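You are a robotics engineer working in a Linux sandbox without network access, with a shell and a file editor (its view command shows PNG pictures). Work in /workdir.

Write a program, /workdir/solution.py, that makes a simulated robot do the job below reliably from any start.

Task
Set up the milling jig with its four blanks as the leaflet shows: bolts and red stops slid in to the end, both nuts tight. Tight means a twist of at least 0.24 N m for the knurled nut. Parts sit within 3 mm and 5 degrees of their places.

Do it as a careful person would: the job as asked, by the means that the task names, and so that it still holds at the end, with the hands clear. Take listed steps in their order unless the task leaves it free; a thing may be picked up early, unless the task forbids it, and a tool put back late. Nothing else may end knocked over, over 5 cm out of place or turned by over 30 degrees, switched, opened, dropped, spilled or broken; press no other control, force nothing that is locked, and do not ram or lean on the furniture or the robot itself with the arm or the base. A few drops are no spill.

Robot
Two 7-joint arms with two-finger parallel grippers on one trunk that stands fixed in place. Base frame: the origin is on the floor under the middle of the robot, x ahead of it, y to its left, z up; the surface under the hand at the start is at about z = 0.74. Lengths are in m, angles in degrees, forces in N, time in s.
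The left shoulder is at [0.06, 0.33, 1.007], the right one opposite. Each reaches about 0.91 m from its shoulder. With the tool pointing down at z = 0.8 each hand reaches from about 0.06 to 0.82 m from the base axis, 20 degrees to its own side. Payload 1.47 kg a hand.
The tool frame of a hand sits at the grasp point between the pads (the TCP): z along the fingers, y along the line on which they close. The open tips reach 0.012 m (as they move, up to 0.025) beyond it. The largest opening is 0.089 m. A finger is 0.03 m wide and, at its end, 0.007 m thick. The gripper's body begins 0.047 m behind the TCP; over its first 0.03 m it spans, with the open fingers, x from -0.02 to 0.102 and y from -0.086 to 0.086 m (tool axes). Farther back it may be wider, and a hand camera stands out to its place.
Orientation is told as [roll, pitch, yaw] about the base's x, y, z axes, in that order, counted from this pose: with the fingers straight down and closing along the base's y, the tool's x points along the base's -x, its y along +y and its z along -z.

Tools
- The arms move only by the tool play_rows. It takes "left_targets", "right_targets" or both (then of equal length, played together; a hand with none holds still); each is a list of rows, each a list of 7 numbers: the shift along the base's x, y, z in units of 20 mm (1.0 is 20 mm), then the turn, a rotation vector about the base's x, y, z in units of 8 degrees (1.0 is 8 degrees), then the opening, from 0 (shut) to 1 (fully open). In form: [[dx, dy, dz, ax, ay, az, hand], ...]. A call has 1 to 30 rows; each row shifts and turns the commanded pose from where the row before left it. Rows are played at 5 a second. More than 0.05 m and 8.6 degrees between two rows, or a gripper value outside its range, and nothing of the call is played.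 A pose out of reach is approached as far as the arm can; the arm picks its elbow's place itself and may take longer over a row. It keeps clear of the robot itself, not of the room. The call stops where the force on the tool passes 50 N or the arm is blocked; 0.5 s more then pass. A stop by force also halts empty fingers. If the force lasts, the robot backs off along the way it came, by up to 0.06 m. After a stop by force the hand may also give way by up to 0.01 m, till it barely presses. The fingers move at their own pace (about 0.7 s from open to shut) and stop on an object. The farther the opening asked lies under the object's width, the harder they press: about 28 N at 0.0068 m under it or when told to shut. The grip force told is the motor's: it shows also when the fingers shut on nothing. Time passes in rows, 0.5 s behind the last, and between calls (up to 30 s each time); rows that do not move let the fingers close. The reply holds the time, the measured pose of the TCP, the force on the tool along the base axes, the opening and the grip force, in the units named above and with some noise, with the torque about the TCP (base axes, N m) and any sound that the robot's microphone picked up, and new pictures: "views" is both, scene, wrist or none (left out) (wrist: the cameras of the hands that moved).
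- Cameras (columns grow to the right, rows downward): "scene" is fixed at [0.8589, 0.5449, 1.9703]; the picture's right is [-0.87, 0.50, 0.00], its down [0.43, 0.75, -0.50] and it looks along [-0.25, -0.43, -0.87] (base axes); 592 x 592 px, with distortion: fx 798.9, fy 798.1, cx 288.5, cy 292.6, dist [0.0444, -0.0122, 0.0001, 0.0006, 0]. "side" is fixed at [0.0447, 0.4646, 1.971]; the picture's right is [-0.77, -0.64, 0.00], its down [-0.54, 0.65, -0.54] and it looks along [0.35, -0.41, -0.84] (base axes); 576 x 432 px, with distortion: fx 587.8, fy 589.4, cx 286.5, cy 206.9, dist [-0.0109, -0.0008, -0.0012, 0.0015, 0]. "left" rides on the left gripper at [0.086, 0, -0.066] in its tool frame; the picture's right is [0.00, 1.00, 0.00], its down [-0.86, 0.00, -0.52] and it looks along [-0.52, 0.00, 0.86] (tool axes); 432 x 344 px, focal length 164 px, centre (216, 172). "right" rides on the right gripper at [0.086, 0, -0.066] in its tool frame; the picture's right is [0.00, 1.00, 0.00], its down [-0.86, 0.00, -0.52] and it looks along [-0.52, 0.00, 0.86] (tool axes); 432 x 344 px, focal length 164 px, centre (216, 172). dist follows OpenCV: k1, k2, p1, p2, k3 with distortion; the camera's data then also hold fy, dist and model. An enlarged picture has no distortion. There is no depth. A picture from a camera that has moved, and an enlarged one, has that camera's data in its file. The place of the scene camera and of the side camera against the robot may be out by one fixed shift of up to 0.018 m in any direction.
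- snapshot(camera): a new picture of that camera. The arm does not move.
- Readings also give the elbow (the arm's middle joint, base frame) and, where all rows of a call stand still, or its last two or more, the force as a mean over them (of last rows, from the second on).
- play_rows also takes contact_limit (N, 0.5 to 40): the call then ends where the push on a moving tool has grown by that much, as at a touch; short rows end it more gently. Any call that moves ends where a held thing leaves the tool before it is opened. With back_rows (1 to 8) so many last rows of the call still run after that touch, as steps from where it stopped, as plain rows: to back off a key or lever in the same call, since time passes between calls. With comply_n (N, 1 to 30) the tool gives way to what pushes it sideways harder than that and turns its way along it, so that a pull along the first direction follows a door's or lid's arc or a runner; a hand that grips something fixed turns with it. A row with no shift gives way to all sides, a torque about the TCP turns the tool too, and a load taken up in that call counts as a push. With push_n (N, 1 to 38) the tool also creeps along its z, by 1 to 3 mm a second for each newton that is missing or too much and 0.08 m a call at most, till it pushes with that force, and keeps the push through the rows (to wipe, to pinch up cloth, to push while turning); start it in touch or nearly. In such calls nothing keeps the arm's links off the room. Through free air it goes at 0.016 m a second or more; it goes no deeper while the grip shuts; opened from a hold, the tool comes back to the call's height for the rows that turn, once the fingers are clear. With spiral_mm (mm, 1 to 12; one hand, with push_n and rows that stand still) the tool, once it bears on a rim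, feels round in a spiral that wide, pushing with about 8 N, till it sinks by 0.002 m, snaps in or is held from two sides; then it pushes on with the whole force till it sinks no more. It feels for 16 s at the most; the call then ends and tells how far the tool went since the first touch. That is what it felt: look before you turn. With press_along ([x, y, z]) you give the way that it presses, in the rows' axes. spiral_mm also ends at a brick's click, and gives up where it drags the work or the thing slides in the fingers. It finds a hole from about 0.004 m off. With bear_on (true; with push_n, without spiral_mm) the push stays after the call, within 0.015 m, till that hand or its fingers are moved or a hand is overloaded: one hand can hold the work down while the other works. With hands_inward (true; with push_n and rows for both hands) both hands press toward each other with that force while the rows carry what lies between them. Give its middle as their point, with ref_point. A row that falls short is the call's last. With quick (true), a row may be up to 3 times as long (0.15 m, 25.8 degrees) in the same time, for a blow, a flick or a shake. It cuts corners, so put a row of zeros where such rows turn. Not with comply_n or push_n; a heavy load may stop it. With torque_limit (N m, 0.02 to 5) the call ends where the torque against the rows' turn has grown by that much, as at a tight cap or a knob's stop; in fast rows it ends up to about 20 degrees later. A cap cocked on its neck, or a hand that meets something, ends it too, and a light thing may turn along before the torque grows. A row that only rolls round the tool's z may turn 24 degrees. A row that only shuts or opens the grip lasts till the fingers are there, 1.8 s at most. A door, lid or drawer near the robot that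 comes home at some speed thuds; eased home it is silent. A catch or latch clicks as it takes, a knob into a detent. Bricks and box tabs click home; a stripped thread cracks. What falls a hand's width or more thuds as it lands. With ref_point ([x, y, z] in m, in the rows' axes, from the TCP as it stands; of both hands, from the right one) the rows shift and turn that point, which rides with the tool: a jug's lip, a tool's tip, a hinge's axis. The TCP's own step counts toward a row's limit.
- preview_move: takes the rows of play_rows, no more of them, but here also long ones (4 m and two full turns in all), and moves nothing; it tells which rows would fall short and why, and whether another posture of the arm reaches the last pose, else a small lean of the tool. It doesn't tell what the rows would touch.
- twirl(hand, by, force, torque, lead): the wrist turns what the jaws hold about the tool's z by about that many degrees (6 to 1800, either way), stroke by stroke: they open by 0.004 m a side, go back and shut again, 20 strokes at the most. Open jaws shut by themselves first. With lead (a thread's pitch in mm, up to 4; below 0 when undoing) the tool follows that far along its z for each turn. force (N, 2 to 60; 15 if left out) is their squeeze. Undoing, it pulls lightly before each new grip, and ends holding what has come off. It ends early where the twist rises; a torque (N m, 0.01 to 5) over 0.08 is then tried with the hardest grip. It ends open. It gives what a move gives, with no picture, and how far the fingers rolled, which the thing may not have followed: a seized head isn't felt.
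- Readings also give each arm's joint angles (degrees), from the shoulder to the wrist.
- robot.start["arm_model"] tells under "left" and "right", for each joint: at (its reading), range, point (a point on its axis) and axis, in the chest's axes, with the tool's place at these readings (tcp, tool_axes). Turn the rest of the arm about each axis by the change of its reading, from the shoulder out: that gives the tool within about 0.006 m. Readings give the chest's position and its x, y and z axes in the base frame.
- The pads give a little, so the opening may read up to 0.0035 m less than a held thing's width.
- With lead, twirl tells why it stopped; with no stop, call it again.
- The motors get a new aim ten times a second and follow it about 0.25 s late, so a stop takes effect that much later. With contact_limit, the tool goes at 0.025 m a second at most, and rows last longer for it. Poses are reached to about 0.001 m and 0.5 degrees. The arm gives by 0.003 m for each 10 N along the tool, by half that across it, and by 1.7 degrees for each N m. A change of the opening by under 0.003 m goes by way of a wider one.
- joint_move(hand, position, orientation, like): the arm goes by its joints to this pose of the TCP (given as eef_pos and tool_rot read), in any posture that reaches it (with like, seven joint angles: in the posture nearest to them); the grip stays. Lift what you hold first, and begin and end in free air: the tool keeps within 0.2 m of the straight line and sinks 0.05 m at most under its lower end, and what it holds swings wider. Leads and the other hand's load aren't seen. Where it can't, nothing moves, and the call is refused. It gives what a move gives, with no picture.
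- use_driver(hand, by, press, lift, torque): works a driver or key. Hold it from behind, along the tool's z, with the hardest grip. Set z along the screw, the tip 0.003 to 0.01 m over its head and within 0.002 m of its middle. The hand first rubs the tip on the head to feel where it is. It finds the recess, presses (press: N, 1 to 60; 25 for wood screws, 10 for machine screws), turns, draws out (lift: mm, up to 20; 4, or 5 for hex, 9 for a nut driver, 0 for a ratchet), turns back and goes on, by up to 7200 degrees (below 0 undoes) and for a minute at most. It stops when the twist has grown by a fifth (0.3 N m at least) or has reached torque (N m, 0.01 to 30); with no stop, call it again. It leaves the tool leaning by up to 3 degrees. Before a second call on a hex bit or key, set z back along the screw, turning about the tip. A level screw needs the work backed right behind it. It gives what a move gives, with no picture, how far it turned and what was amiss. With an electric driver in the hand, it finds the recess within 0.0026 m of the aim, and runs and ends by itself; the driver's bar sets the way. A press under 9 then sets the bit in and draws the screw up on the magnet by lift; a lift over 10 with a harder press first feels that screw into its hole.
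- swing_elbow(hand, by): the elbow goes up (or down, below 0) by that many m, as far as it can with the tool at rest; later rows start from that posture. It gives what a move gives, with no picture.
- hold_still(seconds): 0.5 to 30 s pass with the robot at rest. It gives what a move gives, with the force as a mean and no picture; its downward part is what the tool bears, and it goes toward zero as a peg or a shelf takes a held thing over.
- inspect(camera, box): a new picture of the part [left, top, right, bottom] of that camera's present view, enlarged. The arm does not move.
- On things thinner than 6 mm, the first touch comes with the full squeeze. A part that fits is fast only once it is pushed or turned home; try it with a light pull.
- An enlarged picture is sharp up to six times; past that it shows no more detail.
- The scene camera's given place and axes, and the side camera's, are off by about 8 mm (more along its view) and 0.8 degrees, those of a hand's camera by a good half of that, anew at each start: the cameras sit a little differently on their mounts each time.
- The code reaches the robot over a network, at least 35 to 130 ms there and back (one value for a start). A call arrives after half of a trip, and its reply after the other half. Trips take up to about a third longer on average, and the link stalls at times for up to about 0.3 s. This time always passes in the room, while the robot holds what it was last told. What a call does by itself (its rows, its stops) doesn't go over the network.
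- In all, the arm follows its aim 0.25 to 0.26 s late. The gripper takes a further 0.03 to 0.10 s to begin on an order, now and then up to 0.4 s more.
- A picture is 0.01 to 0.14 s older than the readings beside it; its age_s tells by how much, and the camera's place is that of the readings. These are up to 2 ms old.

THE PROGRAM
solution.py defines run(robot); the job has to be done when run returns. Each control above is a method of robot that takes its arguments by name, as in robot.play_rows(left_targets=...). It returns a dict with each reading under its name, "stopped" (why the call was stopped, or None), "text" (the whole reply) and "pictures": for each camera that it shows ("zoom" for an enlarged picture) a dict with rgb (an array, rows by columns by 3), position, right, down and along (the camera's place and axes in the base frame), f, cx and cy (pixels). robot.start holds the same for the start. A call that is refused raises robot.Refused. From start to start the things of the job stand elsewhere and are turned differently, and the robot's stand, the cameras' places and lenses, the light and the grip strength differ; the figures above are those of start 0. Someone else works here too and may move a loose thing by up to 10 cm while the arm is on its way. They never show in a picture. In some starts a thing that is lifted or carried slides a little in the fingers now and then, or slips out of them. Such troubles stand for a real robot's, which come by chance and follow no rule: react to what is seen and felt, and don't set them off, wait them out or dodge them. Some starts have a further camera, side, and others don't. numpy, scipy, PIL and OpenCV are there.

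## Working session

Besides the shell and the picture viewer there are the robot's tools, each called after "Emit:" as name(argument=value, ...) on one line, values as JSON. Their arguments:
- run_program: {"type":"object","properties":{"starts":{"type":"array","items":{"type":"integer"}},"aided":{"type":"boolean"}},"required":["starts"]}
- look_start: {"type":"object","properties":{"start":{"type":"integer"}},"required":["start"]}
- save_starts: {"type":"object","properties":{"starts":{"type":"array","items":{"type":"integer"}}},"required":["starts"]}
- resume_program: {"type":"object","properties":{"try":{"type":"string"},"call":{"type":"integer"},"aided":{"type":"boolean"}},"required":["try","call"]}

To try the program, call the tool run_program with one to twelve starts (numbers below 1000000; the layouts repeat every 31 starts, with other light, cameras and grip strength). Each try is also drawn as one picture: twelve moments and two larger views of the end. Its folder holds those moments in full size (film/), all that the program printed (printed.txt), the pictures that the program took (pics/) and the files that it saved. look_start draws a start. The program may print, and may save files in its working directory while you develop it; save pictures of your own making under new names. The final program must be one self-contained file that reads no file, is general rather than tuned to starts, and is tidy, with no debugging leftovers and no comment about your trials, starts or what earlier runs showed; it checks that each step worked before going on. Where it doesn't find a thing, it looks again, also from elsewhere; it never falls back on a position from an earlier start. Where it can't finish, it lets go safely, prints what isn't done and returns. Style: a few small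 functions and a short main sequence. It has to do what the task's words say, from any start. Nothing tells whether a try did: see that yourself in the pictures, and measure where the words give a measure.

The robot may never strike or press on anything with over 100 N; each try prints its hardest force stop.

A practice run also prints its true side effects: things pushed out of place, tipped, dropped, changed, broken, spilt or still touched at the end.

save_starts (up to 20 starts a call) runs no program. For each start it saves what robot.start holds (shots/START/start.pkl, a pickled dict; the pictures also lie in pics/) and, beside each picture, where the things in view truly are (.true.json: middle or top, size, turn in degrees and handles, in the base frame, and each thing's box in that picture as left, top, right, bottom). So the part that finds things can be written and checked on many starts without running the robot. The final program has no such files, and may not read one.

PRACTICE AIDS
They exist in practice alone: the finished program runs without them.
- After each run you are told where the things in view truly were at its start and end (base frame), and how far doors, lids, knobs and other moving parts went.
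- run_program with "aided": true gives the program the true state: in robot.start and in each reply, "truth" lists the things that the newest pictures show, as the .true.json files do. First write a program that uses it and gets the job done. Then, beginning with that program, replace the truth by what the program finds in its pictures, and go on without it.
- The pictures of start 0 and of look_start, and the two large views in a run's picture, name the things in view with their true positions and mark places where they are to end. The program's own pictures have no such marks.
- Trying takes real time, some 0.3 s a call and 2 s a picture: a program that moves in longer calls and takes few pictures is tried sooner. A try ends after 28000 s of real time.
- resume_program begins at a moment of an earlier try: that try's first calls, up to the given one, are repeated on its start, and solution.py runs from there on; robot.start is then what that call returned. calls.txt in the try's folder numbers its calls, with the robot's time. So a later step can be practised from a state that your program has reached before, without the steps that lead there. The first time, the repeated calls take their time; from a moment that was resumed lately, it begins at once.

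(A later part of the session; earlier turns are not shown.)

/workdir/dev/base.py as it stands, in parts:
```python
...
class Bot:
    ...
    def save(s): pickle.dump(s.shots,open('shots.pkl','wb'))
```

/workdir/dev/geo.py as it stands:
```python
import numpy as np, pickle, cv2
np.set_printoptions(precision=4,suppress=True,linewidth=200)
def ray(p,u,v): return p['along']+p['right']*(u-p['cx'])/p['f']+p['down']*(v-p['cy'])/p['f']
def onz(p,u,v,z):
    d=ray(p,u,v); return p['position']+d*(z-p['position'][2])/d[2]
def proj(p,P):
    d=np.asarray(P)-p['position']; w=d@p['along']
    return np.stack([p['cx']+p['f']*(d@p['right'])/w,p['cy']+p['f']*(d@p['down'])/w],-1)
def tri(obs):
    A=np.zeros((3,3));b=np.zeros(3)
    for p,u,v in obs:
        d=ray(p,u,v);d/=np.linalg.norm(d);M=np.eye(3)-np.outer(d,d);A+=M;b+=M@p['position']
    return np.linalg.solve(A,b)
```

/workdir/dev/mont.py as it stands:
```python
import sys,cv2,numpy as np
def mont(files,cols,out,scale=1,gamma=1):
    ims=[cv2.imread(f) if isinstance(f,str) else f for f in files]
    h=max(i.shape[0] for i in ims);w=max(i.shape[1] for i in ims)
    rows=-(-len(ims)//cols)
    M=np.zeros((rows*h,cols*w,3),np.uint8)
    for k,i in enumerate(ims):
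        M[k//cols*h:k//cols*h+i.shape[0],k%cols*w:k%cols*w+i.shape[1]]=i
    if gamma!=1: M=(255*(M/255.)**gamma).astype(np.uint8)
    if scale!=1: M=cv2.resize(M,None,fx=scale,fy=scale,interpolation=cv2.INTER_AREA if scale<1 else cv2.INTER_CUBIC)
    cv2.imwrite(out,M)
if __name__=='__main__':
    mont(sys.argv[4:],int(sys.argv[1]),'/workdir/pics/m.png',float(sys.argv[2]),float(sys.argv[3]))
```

View /workdir/pics/m1.png

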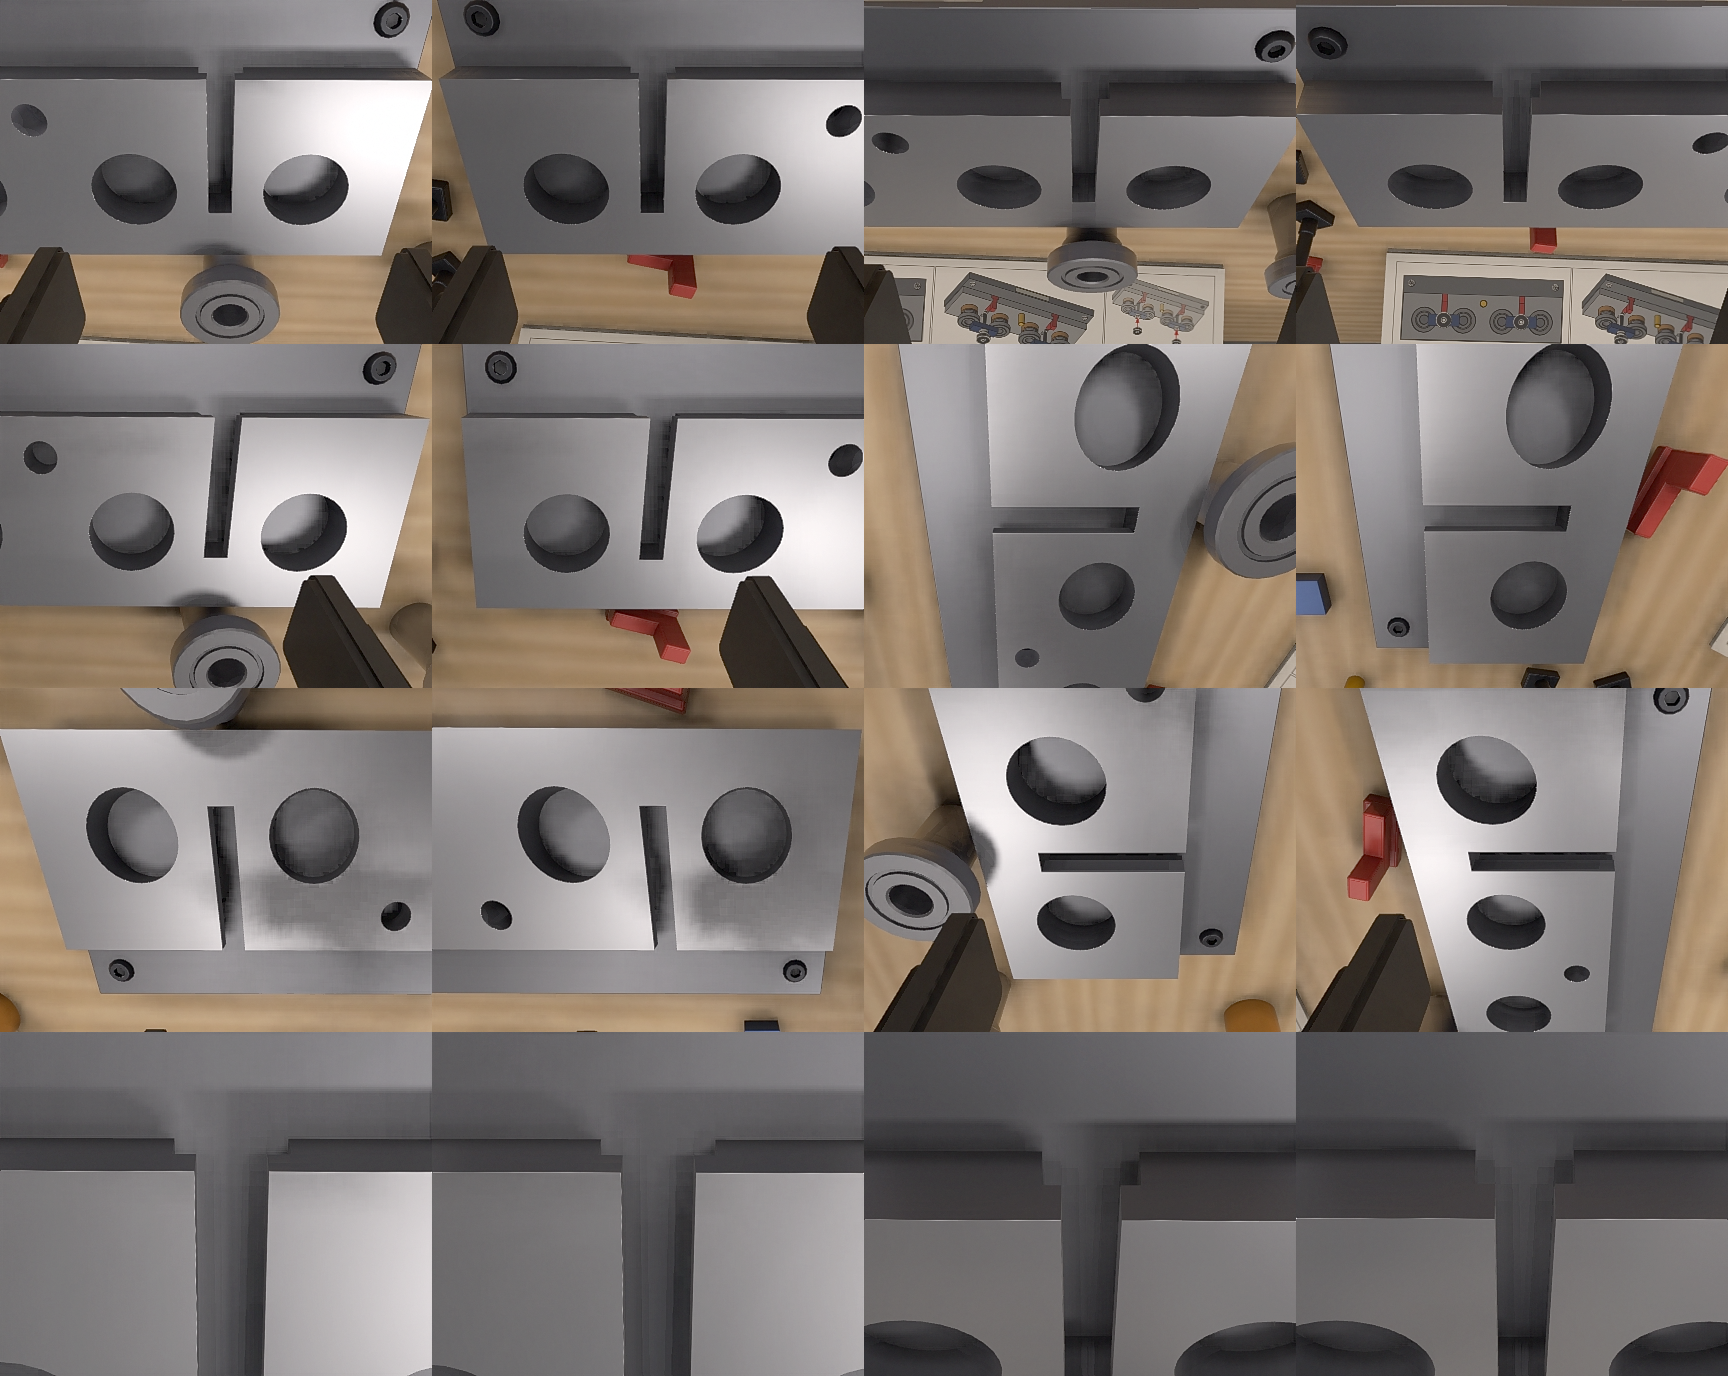

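View /workdir/pics/m.png

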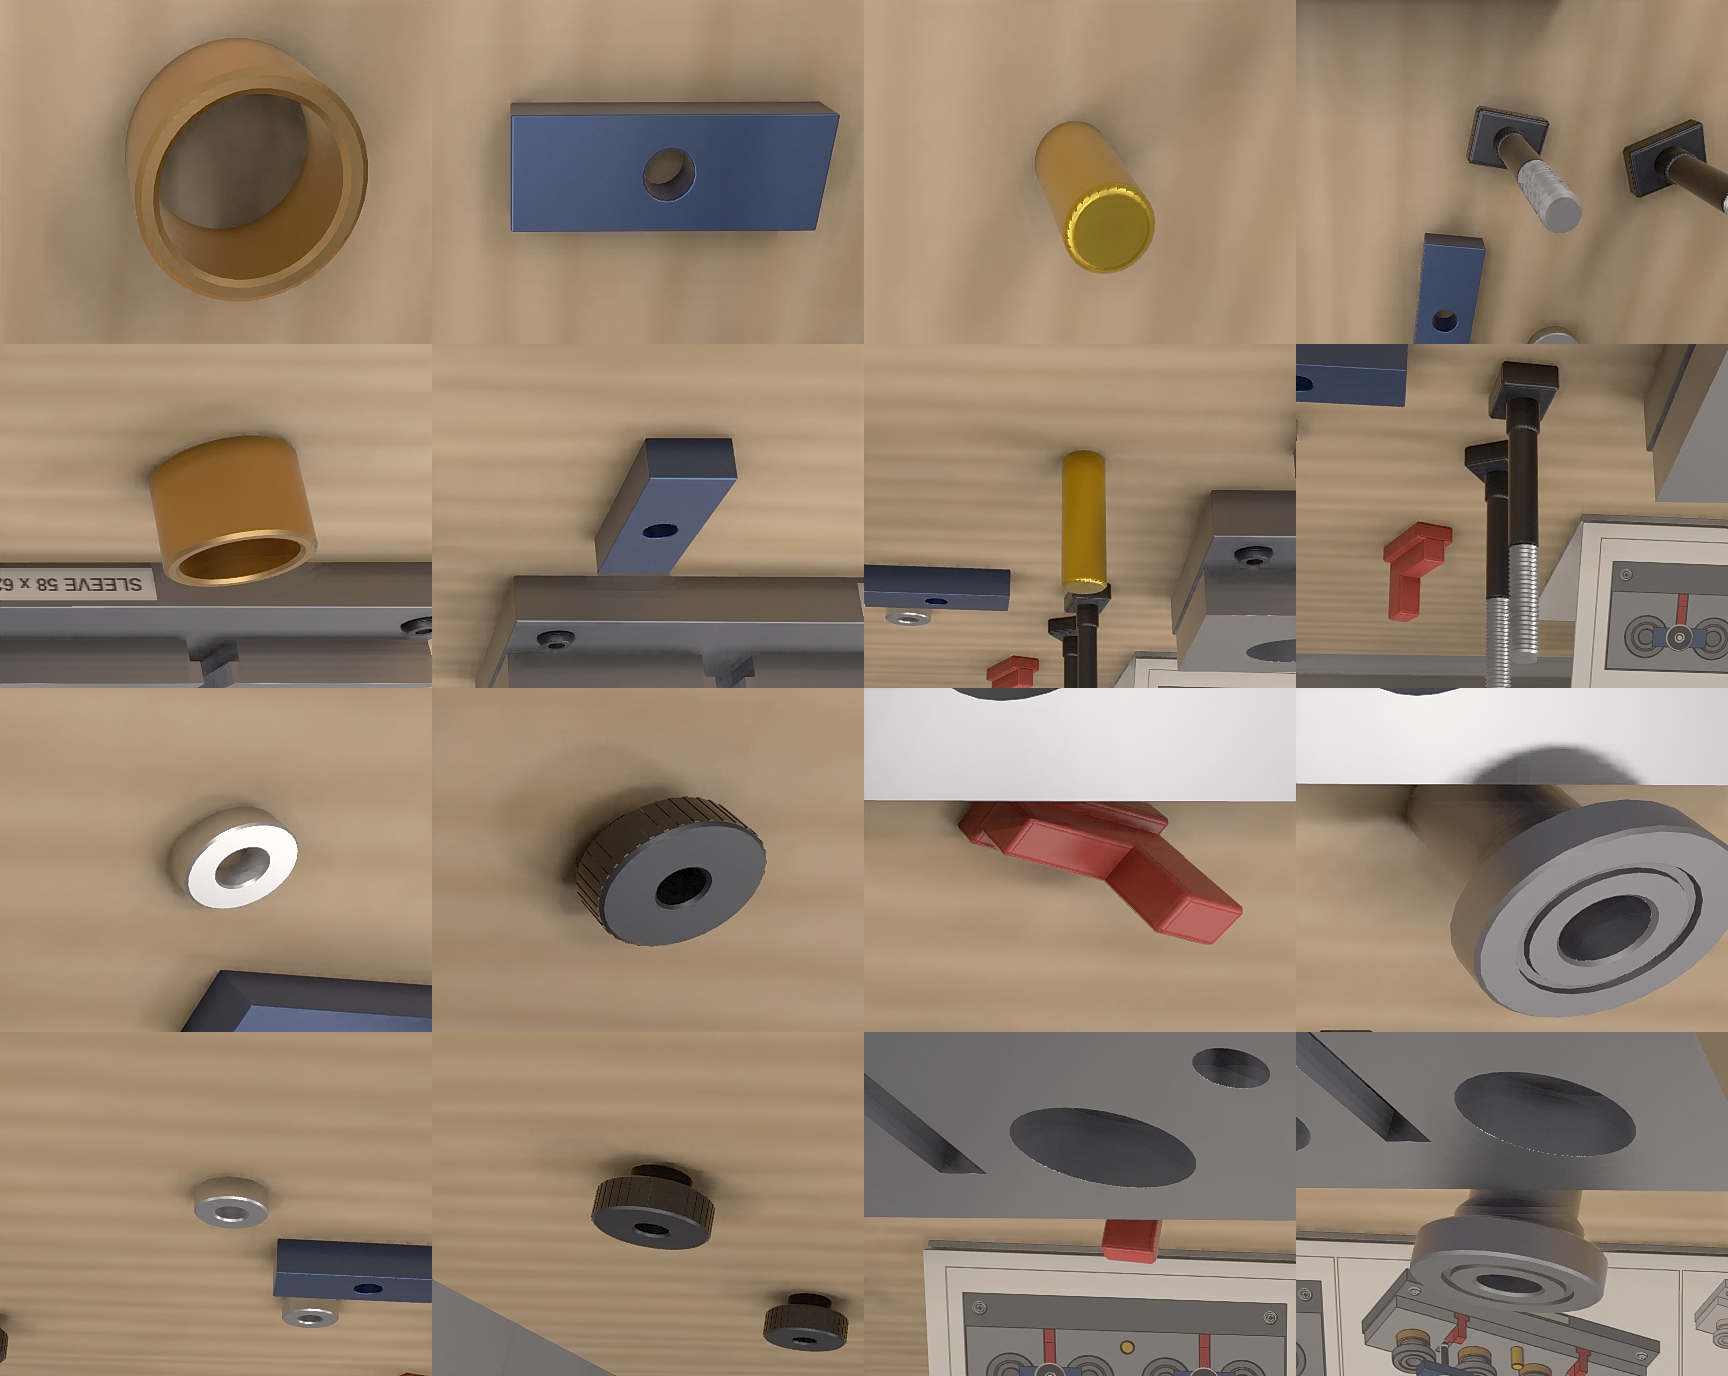

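```bash
cd /workdir/runs/005*; tail -26 printed.txt | sed -E 's/\[[^]]*\] \[[^]]*\] 0.0888 0\.[0-9]//' | cut -c1-190
```

```text
jig51 right 32.7 [ 0.58   -0.0365  0.8807] [0.5451, -0.0861, 0.8877] [0.0, -3.1, 89.9]  [88.3, 60.1, -87.4, 103.4, 64.3, 81.8, 77.4] None
liner right 40.1 [0.412  0.1003 0.8907] [0.3789, 0.0545, 0.8939] [0.1, -3.0, -89.9]  [114.8, 31.5, -72.6, 112.9, 31.5, 62.9, -61.7] None
clamp right 42.1 [ 0.421  -0.0897  0.8807] [0.3862, -0.1359, 0.8842] [0.1, -3.0, -90.0]  [141.0, 26.2, -111.4, 140.3, 26.9, 54.4, -79.6] None
pin right 43.7 [ 0.465  -0.1747  0.8937] [0.4311, -0.2231, 0.8976] [0.1, -3.0, -90.0]  [132.1, 22.4, -117.1, 139.1, 21.1, 54.1, -89.8] None
bolt right 45.7 [ 0.621  -0.1835  0.8957] [0.5894, -0.2326, 0.8993] [-0.1, -2.9, -90.0]  [140.0, -30.8, -119.2, 104.6, -32.8, 64.4, -57.0] None
washer right 47.5 [ 0.545  -0.2967  0.8777] [0.5123, -0.3438, 0.8804] [0.0, -3.0, -89.8]  [106.7, -12.1, -105.3, 127.8, -19.2, 50.7, -76.7] None
nut right 49.3 [ 0.549  -0.4397  0.8837] [0.5152, -0.4866, 0.886] [0.0, -3.0, -89.8]  [97.7, -18.2, -112.0, 121.6, -25.0, 53.3, -90.2] None
stop right 52.5 [ 0.663  -0.0247  0.8937] [0.6296, -0.0703, 0.8943] [0.0, -3.1, -89.8]  [171.4, -47.1, -127.5, 77.4, -39.6, 75.5, -44.3] None
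blank right 53.8 [0.662  0.1553 0.9047] [0.6295, -0.0049, 0.8996] [0.0, -3.1, -90.0]  [175.3, -73.5, -91.2, 61.6, -76.6, 99.3, -32.6] None
blank right 57.2 [0.6527 0.146  0.9047] [0.6202, -0.0175, 0.9008] [0.1, -3.1, 0.1]  [165.9, -75.9, -85.6, 75.0, -80.1, 96.2, -118.2] None
stop right 59.2 [ 0.6537 -0.034   0.8937] [0.6191, -0.1979, 0.892] [0.1, -3.1, 0.1]  [136.3, -78.1, -81.2, 96.1, -79.6, 95.3, -126.2] None
nut right 62.5 [ 0.5397 -0.449   0.8837] [0.5055, -0.6118, 0.881] [0.1, -3.1, 0.1]  [83.5, -86.9, -75.3, 107.7, -83.0, 100.0, -167.6] None
washer right 64.3 [ 0.5357 -0.306   0.8777] [0.5034, -0.4688, 0.8758] [0.1, -3.1, 0.1]  [88.5, -86.7, -74.6, 122.1, -80.5, 98.4, -148.2] None
bolt right 66.1 [ 0.6225 -0.182   0.8957] [0.5891, -0.3466, 0.8939] [0.1, -3.1, 0.1]  [113.9, -81.1, -77.1, 107.1, -79.6, 97.1, -137.4] None
pin right 68.1 [ 0.4557 -0.184   0.8937] [0.4222, -0.3504, 0.8899] [0.1, -3.1, 0.1]  [88.1, -87.4, -67.9, 141.1, -73.3, 99.5, -128.9] None
clamp right 69.7 [ 0.4117 -0.099   0.8807] [0.3778, -0.2641, 0.8779] [0.1, -3.1, 0.1]  [95.2, -85.2, -67.5, 149.1, -70.9, 95.8, -113.7] None
liner right 71.8 [0.4027 0.091  0.8907] [0.3683, -0.0687, 0.8879] [0.1, -3.1, 0.1]  [134.5, -71.1, -74.2, 133.8, -68.8, 87.7, -89.6] None
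liner right 73.8 [0.2695 0.091  0.9002] [0.2368, -0.0703, 0.8967] [0.3, -38.1, -0.2]  [138.8, -55.3, -53.5, 161.0, -77.1, 90.3, -51.3] None
clamp right 76.0 [ 0.2785 -0.099   0.8902] [0.2412, -0.1912, 0.8924] [-0.3, -38.1, 0.2]  [136.9, -115.7, -45.8, 181.3, -83.7, 138.3, -66.1] None
pin right 76.8 [ 0.3225 -0.184   0.9032] [0.2432, -0.1934, 0.8938] [-0.5, -37.6, -0.2]  [136.6, -115.7, -45.3, 180.8, -82.9, 138.5, -66.2] None
bolt right 78.8 [ 0.5034 -0.182   0.9165] [0.423, -0.194, 0.9064] [-0.9, -37.9, 0.2]  [107.6, -96.7, -67.5, 162.3, -109.1, 101.5, -97.7] None
washer right 80.3 [ 0.4025 -0.306   0.8872] [0.3551, -0.2758, 0.8864] [-1.0, -37.9, 0.2]  [53.9, -80.9, -57.7, 181.2, -93.2, 62.1, -113.0] None
nut right 81.1 [ 0.4065 -0.449   0.8932] [0.3582, -0.2869, 0.8872] [-0.6, -37.5, 0.0]  [46.3, -75.5, -55.3, 181.0, -90.0, 53.2, -117.0] None
stop right 84.3 [ 0.5205 -0.034   0.9032] [0.4709, 0.1253, 0.8963] [-0.6, -37.6, 0.1]  [96.5, 28.3, -46.4, 112.4, -24.4, 28.3, -102.6] None
blank right 86.3 [0.5195 0.146  0.9142] [0.4695, 0.3055, 0.9089] [-0.6, -37.6, 0.1]  [81.8, 56.9, -31.7, 57.2, -10.1, 55.0, -108.2] None
t 99.1021785736084
```

```bash
cd /workdir; cat > dev/fit0.py <<'EOF'
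import numpy as np, cv2, pickle
from scipy.spatial.transform import Rotation as Rot
from scipy.optimize import least_squares
from scipy.ndimage import map_coordinates, gaussian_filter
np.set_printoptions(precision=4,suppress=True,linewidth=200)
def cam(p,c):
    R=np.stack([p['right'],p['down'],p['along']],1); U,_,V=np.linalg.svd(R);R=U@V
    return p['position']+R@c[:3], R@Rot.from_rotvec(c[3:6]).as_matrix()
def proj(p,c,P):
    o,R=cam(p,c); q=(P-o)@R
    f=p['f']*(1+(c[6] if len(c)>6 else 0))
    return q[:,:2]/q[:,2:]*f+[p['cx'],p['cy']]+(c[7:9] if len(c)>7 else 0)
def line(a,b,n):
    t=(np.arange(n)[:,None]+.5)/n; a=np.array(a,float);b=np.array(b,float)
    return a+(b-a)*t, np.tile((b-a)/np.linalg.norm(b-a),(n,1))
def circ(x,y,z,r,n):
    t=np.arange(n)*2*np.pi/n
    return np.c_[x+r*np.cos(t),y+r*np.sin(t),z+0*t],np.c_[-np.sin(t),np.cos(t),0*t]
def search(p,uv,n,reach):
    if 'img' not in p: p['img']=gaussian_filter(p['rgb'].astype(np.float32),(.8,.8,0))
    s=np.arange(-reach-1,reach+1.01,.5); t=np.c_[-n[:,1],n[:,0]]
    prof=0
    for k in(-2,0,2):
        q=uv[:,None]+n[:,None]*s[None,:,None]+k*t[:,None]
        prof=prof+np.stack([map_coordinates(p['img'][...,c],[q[...,1],q[...,0]],order=1,mode='nearest') for c in range(3)],-1)/3
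    g=np.linalg.norm(prof[:,2:]-prof[:,:-2],axis=-1); s=s[1:-1]
    i=np.clip(np.argmax(g*np.exp(-.5*(s/reach)**2),1),1,len(s)-2); k=np.arange(len(i))
    a,b,c=g[k,i-1],g[k,i],g[k,i+1]
    d=s[i]+.25*np.clip((a-c)/np.minimum(a-2*b+c,-1e-6),-2,2)
    h,w=p['rgb'].shape[:2]
    ok=(b>4)&(b>=a)&(b>=c)&(uv[:,0]>4)&(uv[:,0]<w-5)&(uv[:,1]>4)&(uv[:,1]<h-5)
    return d,ok
def fit(views,model,x0,free,camx,reaches=(14,10,6,4,3,3),prior=None):
    x=x0.copy()
    for reach in reaches:
        obs=[]
        for p in views:
            P,T,vis=model(x,cam(p,camx(x))[0]); uv=proj(p,camx(x),P); t=proj(p,camx(x),P+T*1e-4)-uv
            t/=np.linalg.norm(t,axis=1)[:,None]+1e-12; n=np.c_[t[:,1],-t[:,0]]
            d,ok=search(p,uv,n,reach); ok&=vis; obs.append((uv+n*d[:,None],n,ok))
        def res(z):
            y=x.copy();y[free]=z
            r=[((proj(p,camx(y),model(y,cam(p,camx(y))[0])[0])-q)*n).sum(1)[ok] for p,(q,n,ok) in zip(views,obs)]
            return np.concatenate(r+([prior(y)] if prior else []))
        s=least_squares(res,x[free],loss='cauchy',f_scale=max(.5,reach/5),x_scale='jac',max_nfev=15); x[free]=s.x
    print('n',len(s.fun),'med',np.median(abs(s.fun)))
    return x,np.sqrt(np.diag(np.linalg.pinv(s.jac.T@s.jac)))*.5
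def draw(p,c,P,k=2):
    im=cv2.resize((255*(p['rgb'][:,:,::-1]/255.)**.6).astype(np.uint8),None,fx=k,fy=k,interpolation=cv2.INTER_CUBIC)
    for u,v in proj(p,c,P):
        if abs(u)+abs(v)<1e4: cv2.circle(im,(int(round(((u+.5)*k-.5)*16)),int(round(((v+.5)*k-.5)*16))),12,(0,255,0),-1,cv2.LINE_AA,4)
    return im
EOF
cat > dev/jigfit.py <<'EOF'
import sys;sys.path.insert(0,'/workdir/dev')
from fit0 import *
from mont import mont
S=pickle.load(open('/workdir/runs/005_start1/shots.pkl','rb'))
names='X Y yaw top b1 b2 br sy sw se px pr x0 x1 hy bz bx0 by tw tz c0 c1 c2 c3 c4 c5 f du dv'.split()
x0=np.array([.5895,.052,0,.775,.046,.138,.0225,.092,.0065,.014,-.04,.0085,-.059,.047,.188,.757,-.098,.188,.011,.766,0,0,0,0,0,0,0,-.5,-.5])
def model(x,eye):
    X,Y,yaw,z,b1,b2,br,sy,sw,se,px,pr,x0,x1,hy,bz,bx0,by,tw,tz=x[:20]
    E=[circ(0,y,z,br,60) for y in(b1,-b1,b2,-b2)]+[circ(px,0,z,pr,30)]
    for s in(1,-1):
        E+=[line([x0,s*sy+k*sw,z],[se,s*sy+k*sw,z],25) for k in(1,-1)]+[line([se,s*sy-sw,z],[se,s*sy+sw,z],6),line([x0,s*hy,z],[x1,s*hy,z],30),line([x0,s*(sy+sw),z],[x0,s*hy,z],25),line([bx0,s*by,bz],[x0,s*by,bz],12)]
    E+=[line([x1,-hy,z],[x1,hy,z],90),line([x0,-sy+sw,z],[x0,sy-sw,z],50),line([bx0,-by,bz],[bx0,by,bz],80)]
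    n=sum(len(e[0]) for e in E)
    for s in(1,-1):
        for k in(1,-1): E+=[line([x0,s*sy+k*tw,bz],[x0,s*sy+k*tw,tz],6),line([x0,s*sy+k*tw,tz],[x0,s*sy+k*sw,tz],5),line([x0,s*sy+k*tw,bz],[x0,s*sy+k*.04,bz],10)]
    P=np.vstack([e[0] for e in E]);T=np.vstack([e[1] for e in E]);R=Rot.from_euler('z',yaw).as_matrix()
    vis=np.arange(len(P))<(n if eye[0]>.45 else 1e9)
    return P@R.T+[X,Y,0],T@R.T,vis
V=[p for n,p in S.items() if n[:3] in('jig','slo')]
cx=lambda x:x[20:]
x,_=fit(V,model,x0,[0,1,2,3,20,21,22,23,24,25],cx,(20,14,10))
x,sd=fit(V,model,x,list(range(26)),cx,(8,5,3,3))
print({n:round(v,5) for n,v in zip(names,x.tolist())})
x2,sd=fit(V,model,x,list(range(29)),cx,(3,3))
print({n:(round(v,5),round(s,5)) for n,v,s in zip(names,x2.tolist(),sd.tolist())})
np.save('/workdir/dev/x1.npy',x)
mont([draw(S[n],cx(x),model(x,S[n]['position'])[0]) for n in('jig00','jig40','jig51','slot10')],2,'/workdir/pics/m.png')
EOF
time python3 dev/jigfit.py
```

```text
n 4435 med 1.7501199980278361
n 3383 med 0.5674886032878128
{'X': 0.59036, 'Y': 0.05038, 'yaw': 0.00118, 'top': 0.78066, 'b1': 0.04578, 'b2': 0.13523, 'br': 0.02204, 'sy': 0.08934, 'sw': 0.00472, 'se': 0.01726, 'px': -0.03919, 'pr': 0.00802, 'x0': -0.05945, 'x1': 0.04578, 'hy': 0.18508, 'bz': 0.75813, 'bx0': -0.10014, 'by': 0.18807, 'tw': -4.595299295260626e+19, 'tz': 190679546.24276, 'c0': -0.00418, 'c1': 0.00181, 'c2': -0.00032, 'c3': 0.00013, 'c4': 0.00319, 'c5': -0.00173, 'f': 0.0, 'du': -0.5, 'dv': -0.5}
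n 3383 med 0.5674886032878128
{'X': (0.59036, 4e-05), 'Y': (0.05038, 6e-05), 'yaw': (0.00118, 0.00013), 'top': (0.78066, 9e-05), 'b1': (0.04578, 6e-05), 'b2': (0.13523, 7e-05), 'br': (0.02204, 3e-05), 'sy': (0.08934, 6e-05), 'sw': (0.00472, 3e-05), 'se': (0.01726, 0.0), 'px': (-0.03919, 8e-05), 'pr': (0.00802, 6e-05), 'x0': (-0.05945, 5e-05), 'x1': (0.04578, 5e-05), 'hy': (0.18508, 0.0), 'bz': (0.75813, 0.0003), 'bx0': (-0.10014, 0.00012), 'by': (0.18807, 0.00015), 'tw': (-4.595299295260626e+19, 0.0), 'tz': (190679546.24276, 0.0), 'c0': (-0.00418, 8e-05), 'c1': (0.00181, 9e-05), 'c2': (-0.00032, 0.00032), 'c3': (0.00013, 0.00057), 'c4': (0.00319, 0.0004), 'c5': (-0.00173, 0.00018), 'f': (0.0, 0.00137), 'du': (-0.5, 0.12938), 'dv': (-0.5, 0.11022)}/workdir/dev/fit0.py:47: RuntimeWarning: invalid value encountered in sqrt
  return x,np.sqrt(np.diag(np.linalg.pinv(s.jac.T@s.jac)))*.5

real	0m45.041s
user	0m47.273s
sys	0m0.550s
```

View /workdir/pics/m.png

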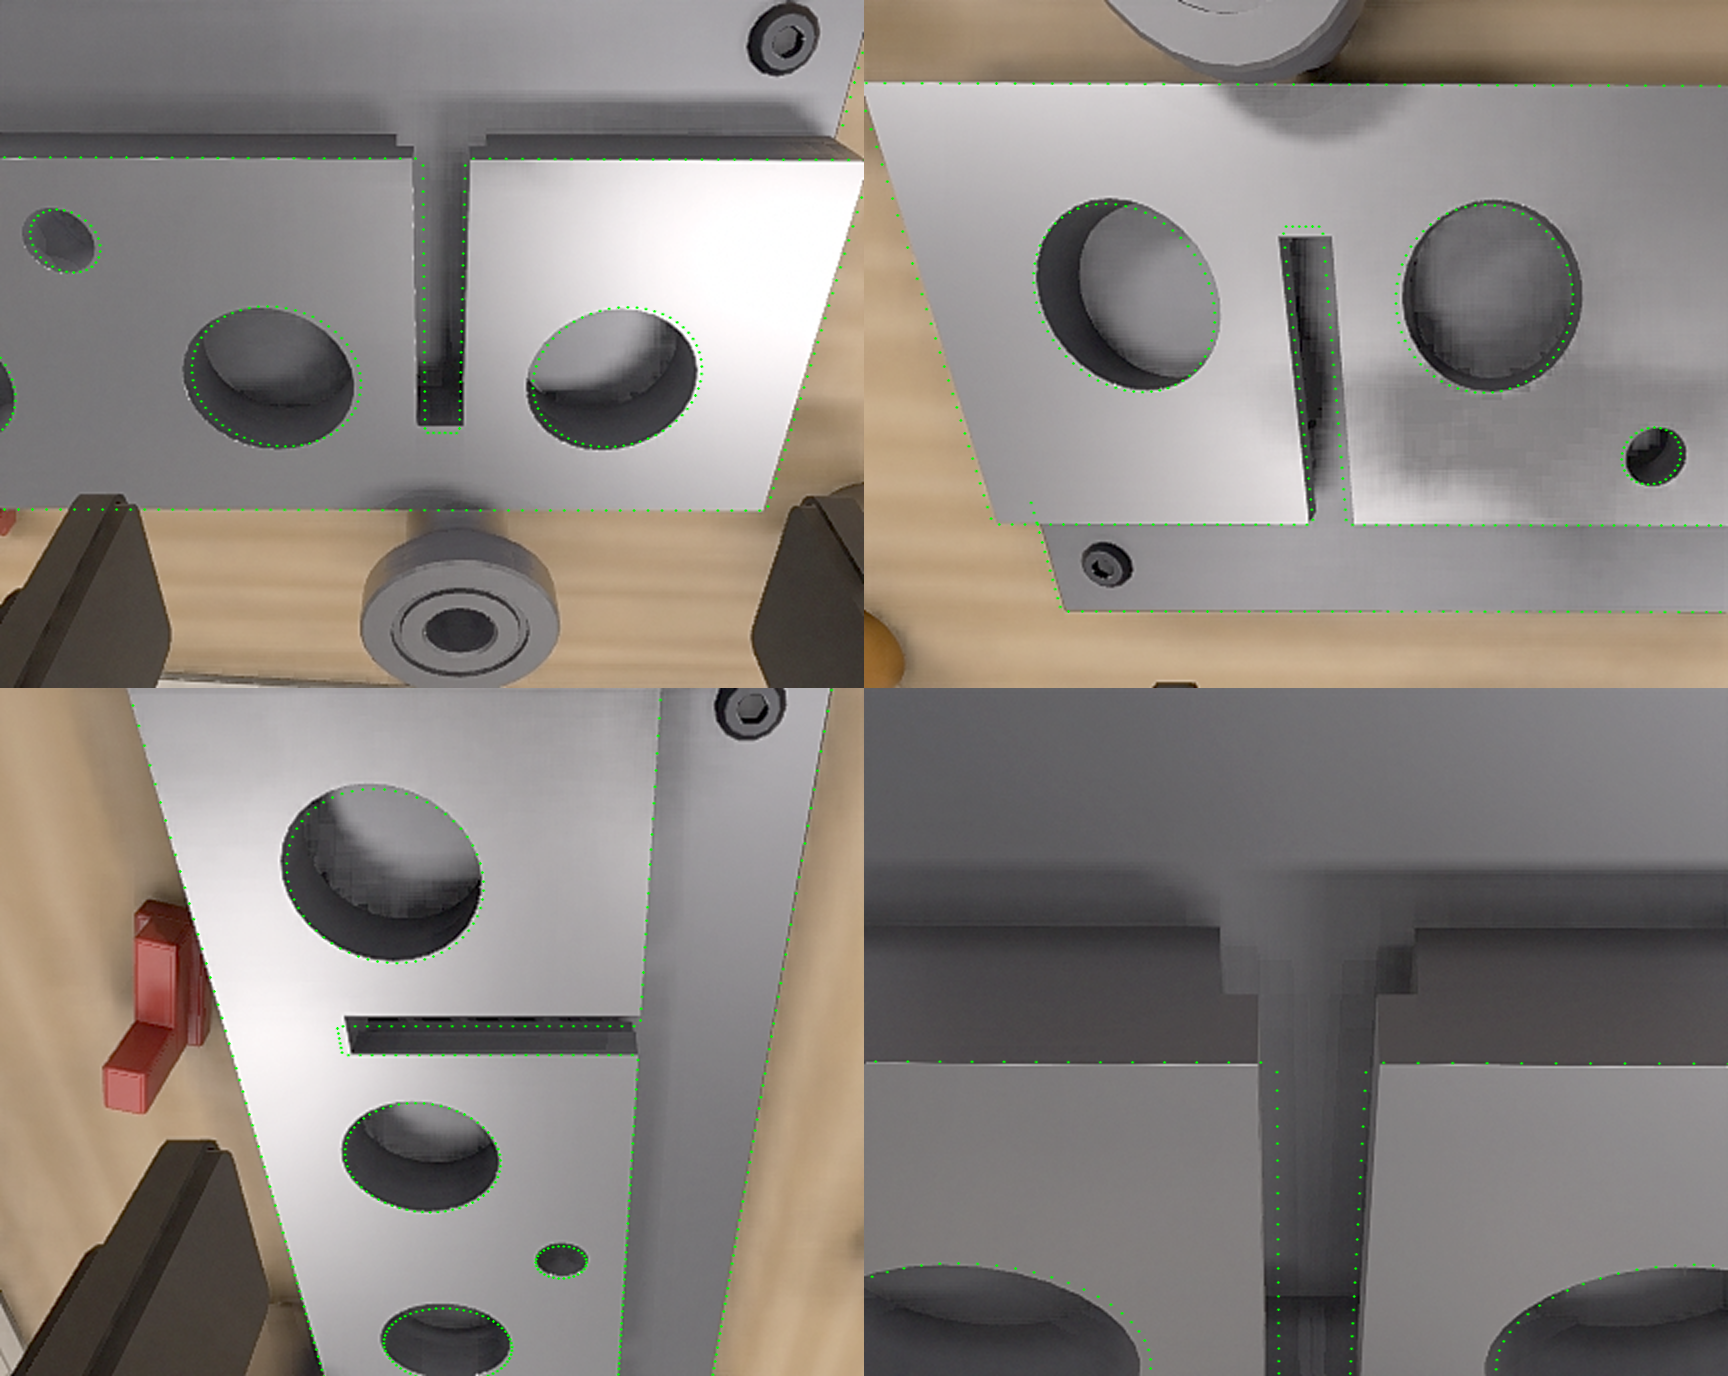

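```bash
cd /workdir; python3 - <<'EOF'
s=open('dev/jigfit.py').read()
s=s.replace("x0=np.array([.5895,.052,0,.775,.046,.138,.0225,.092,.0065,.014,-.04,.0085,-.059,.047,.188,.757,-.098,.188,.011,.766,0,0,0,0,0,0,0,-.5,-.5])","x0=np.array([.5903,.0504,0,.780,.045,.135,.0225,.09,.0062,.014,-.039,.0085,-.059,.046,.185,.76,-.099,.185,.011,.77,-.002,0.0018,0,0,0,0,0,-.5,-.5])")
s=s.replace("x,_=fit(V,model,x0,[0,1,2,3,20,21,22,23,24,25],cx,(20,14,10))","pr=lambda y:(y-x0)[:26]/.003\nx,_=fit(V,model,x0,[0,1,2,20,21,22,23,24,25],cx,(20,14,10,8,6),pr)")
s=s.replace("cx,(8,5,3,3))","cx,(6,5,3,3),pr)").replace("cx,(3,3))","cx,(3,3),pr)")
open('dev/jigfit.py','w').write(s)
EOF
time python3 dev/jigfit.py
```

```text
n 4612 med 0.5801557163130489
n 4360 med 0.2060456851804528
{'X': 0.59088, 'Y': 0.04927, 'yaw': 0.0003, 'top': 0.78105, 'b1': 0.04505, 'b2': 0.135, 'br': 0.02224, 'sy': 0.09001, 'sw': 0.00636, 'se': 0.01421, 'px': -0.03997, 'pr': 0.0081, 'x0': -0.05998, 'x1': 0.04498, 'hy': 0.185, 'bz': 0.76114, 'bx0': -0.09953, 'by': 0.18632, 'tw': 0.01075, 'tz': 0.77122, 'c0': -0.00368, 'c1': 0.00141, 'c2': -0.00015, 'c3': -0.00262, 'c4': 0.00076, 'c5': -0.00223, 'f': 0.0, 'du': -0.5, 'dv': -0.5}
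n 4381 med 0.1957525498482934
{'X': (0.59087, 2e-05), 'Y': (0.04923, 1e-05), 'yaw': (0.00029, 8e-05), 'top': (0.78091, 5e-05), 'b1': (0.04506, 2e-05), 'b2': (0.13498, 2e-05), 'br': (0.02224, 1e-05), 'sy': (0.09001, 1e-05), 'sw': (0.00635, 1e-05), 'se': (0.01421, 5e-05), 'px': (-0.03994, 3e-05), 'pr': (0.0081, 2e-05), 'x0': (-0.05995, 2e-05), 'x1': (0.04498, 2e-05), 'hy': (0.18498, 3e-05), 'bz': (0.76098, 6e-05), 'bx0': (-0.0995, 4e-05), 'by': (0.18635, 8e-05), 'tw': (0.01075, 4e-05), 'tz': (0.77107, 7e-05), 'c0': (-0.00376, 4e-05), 'c1': (0.00142, 5e-05), 'c2': (0.00042, 0.00019), 'c3': (-0.00188, 0.0003), 'c4': (0.00039, 0.00021), 'c5': (-0.00211, 0.00012), 'f': (-0.0021, 0.00085), 'du': (-0.81939, 0.05842), 'dv': (-0.62964, 0.06067)}
real	1m22.447s
user	1m25.109s
sys	0m0.347s
```

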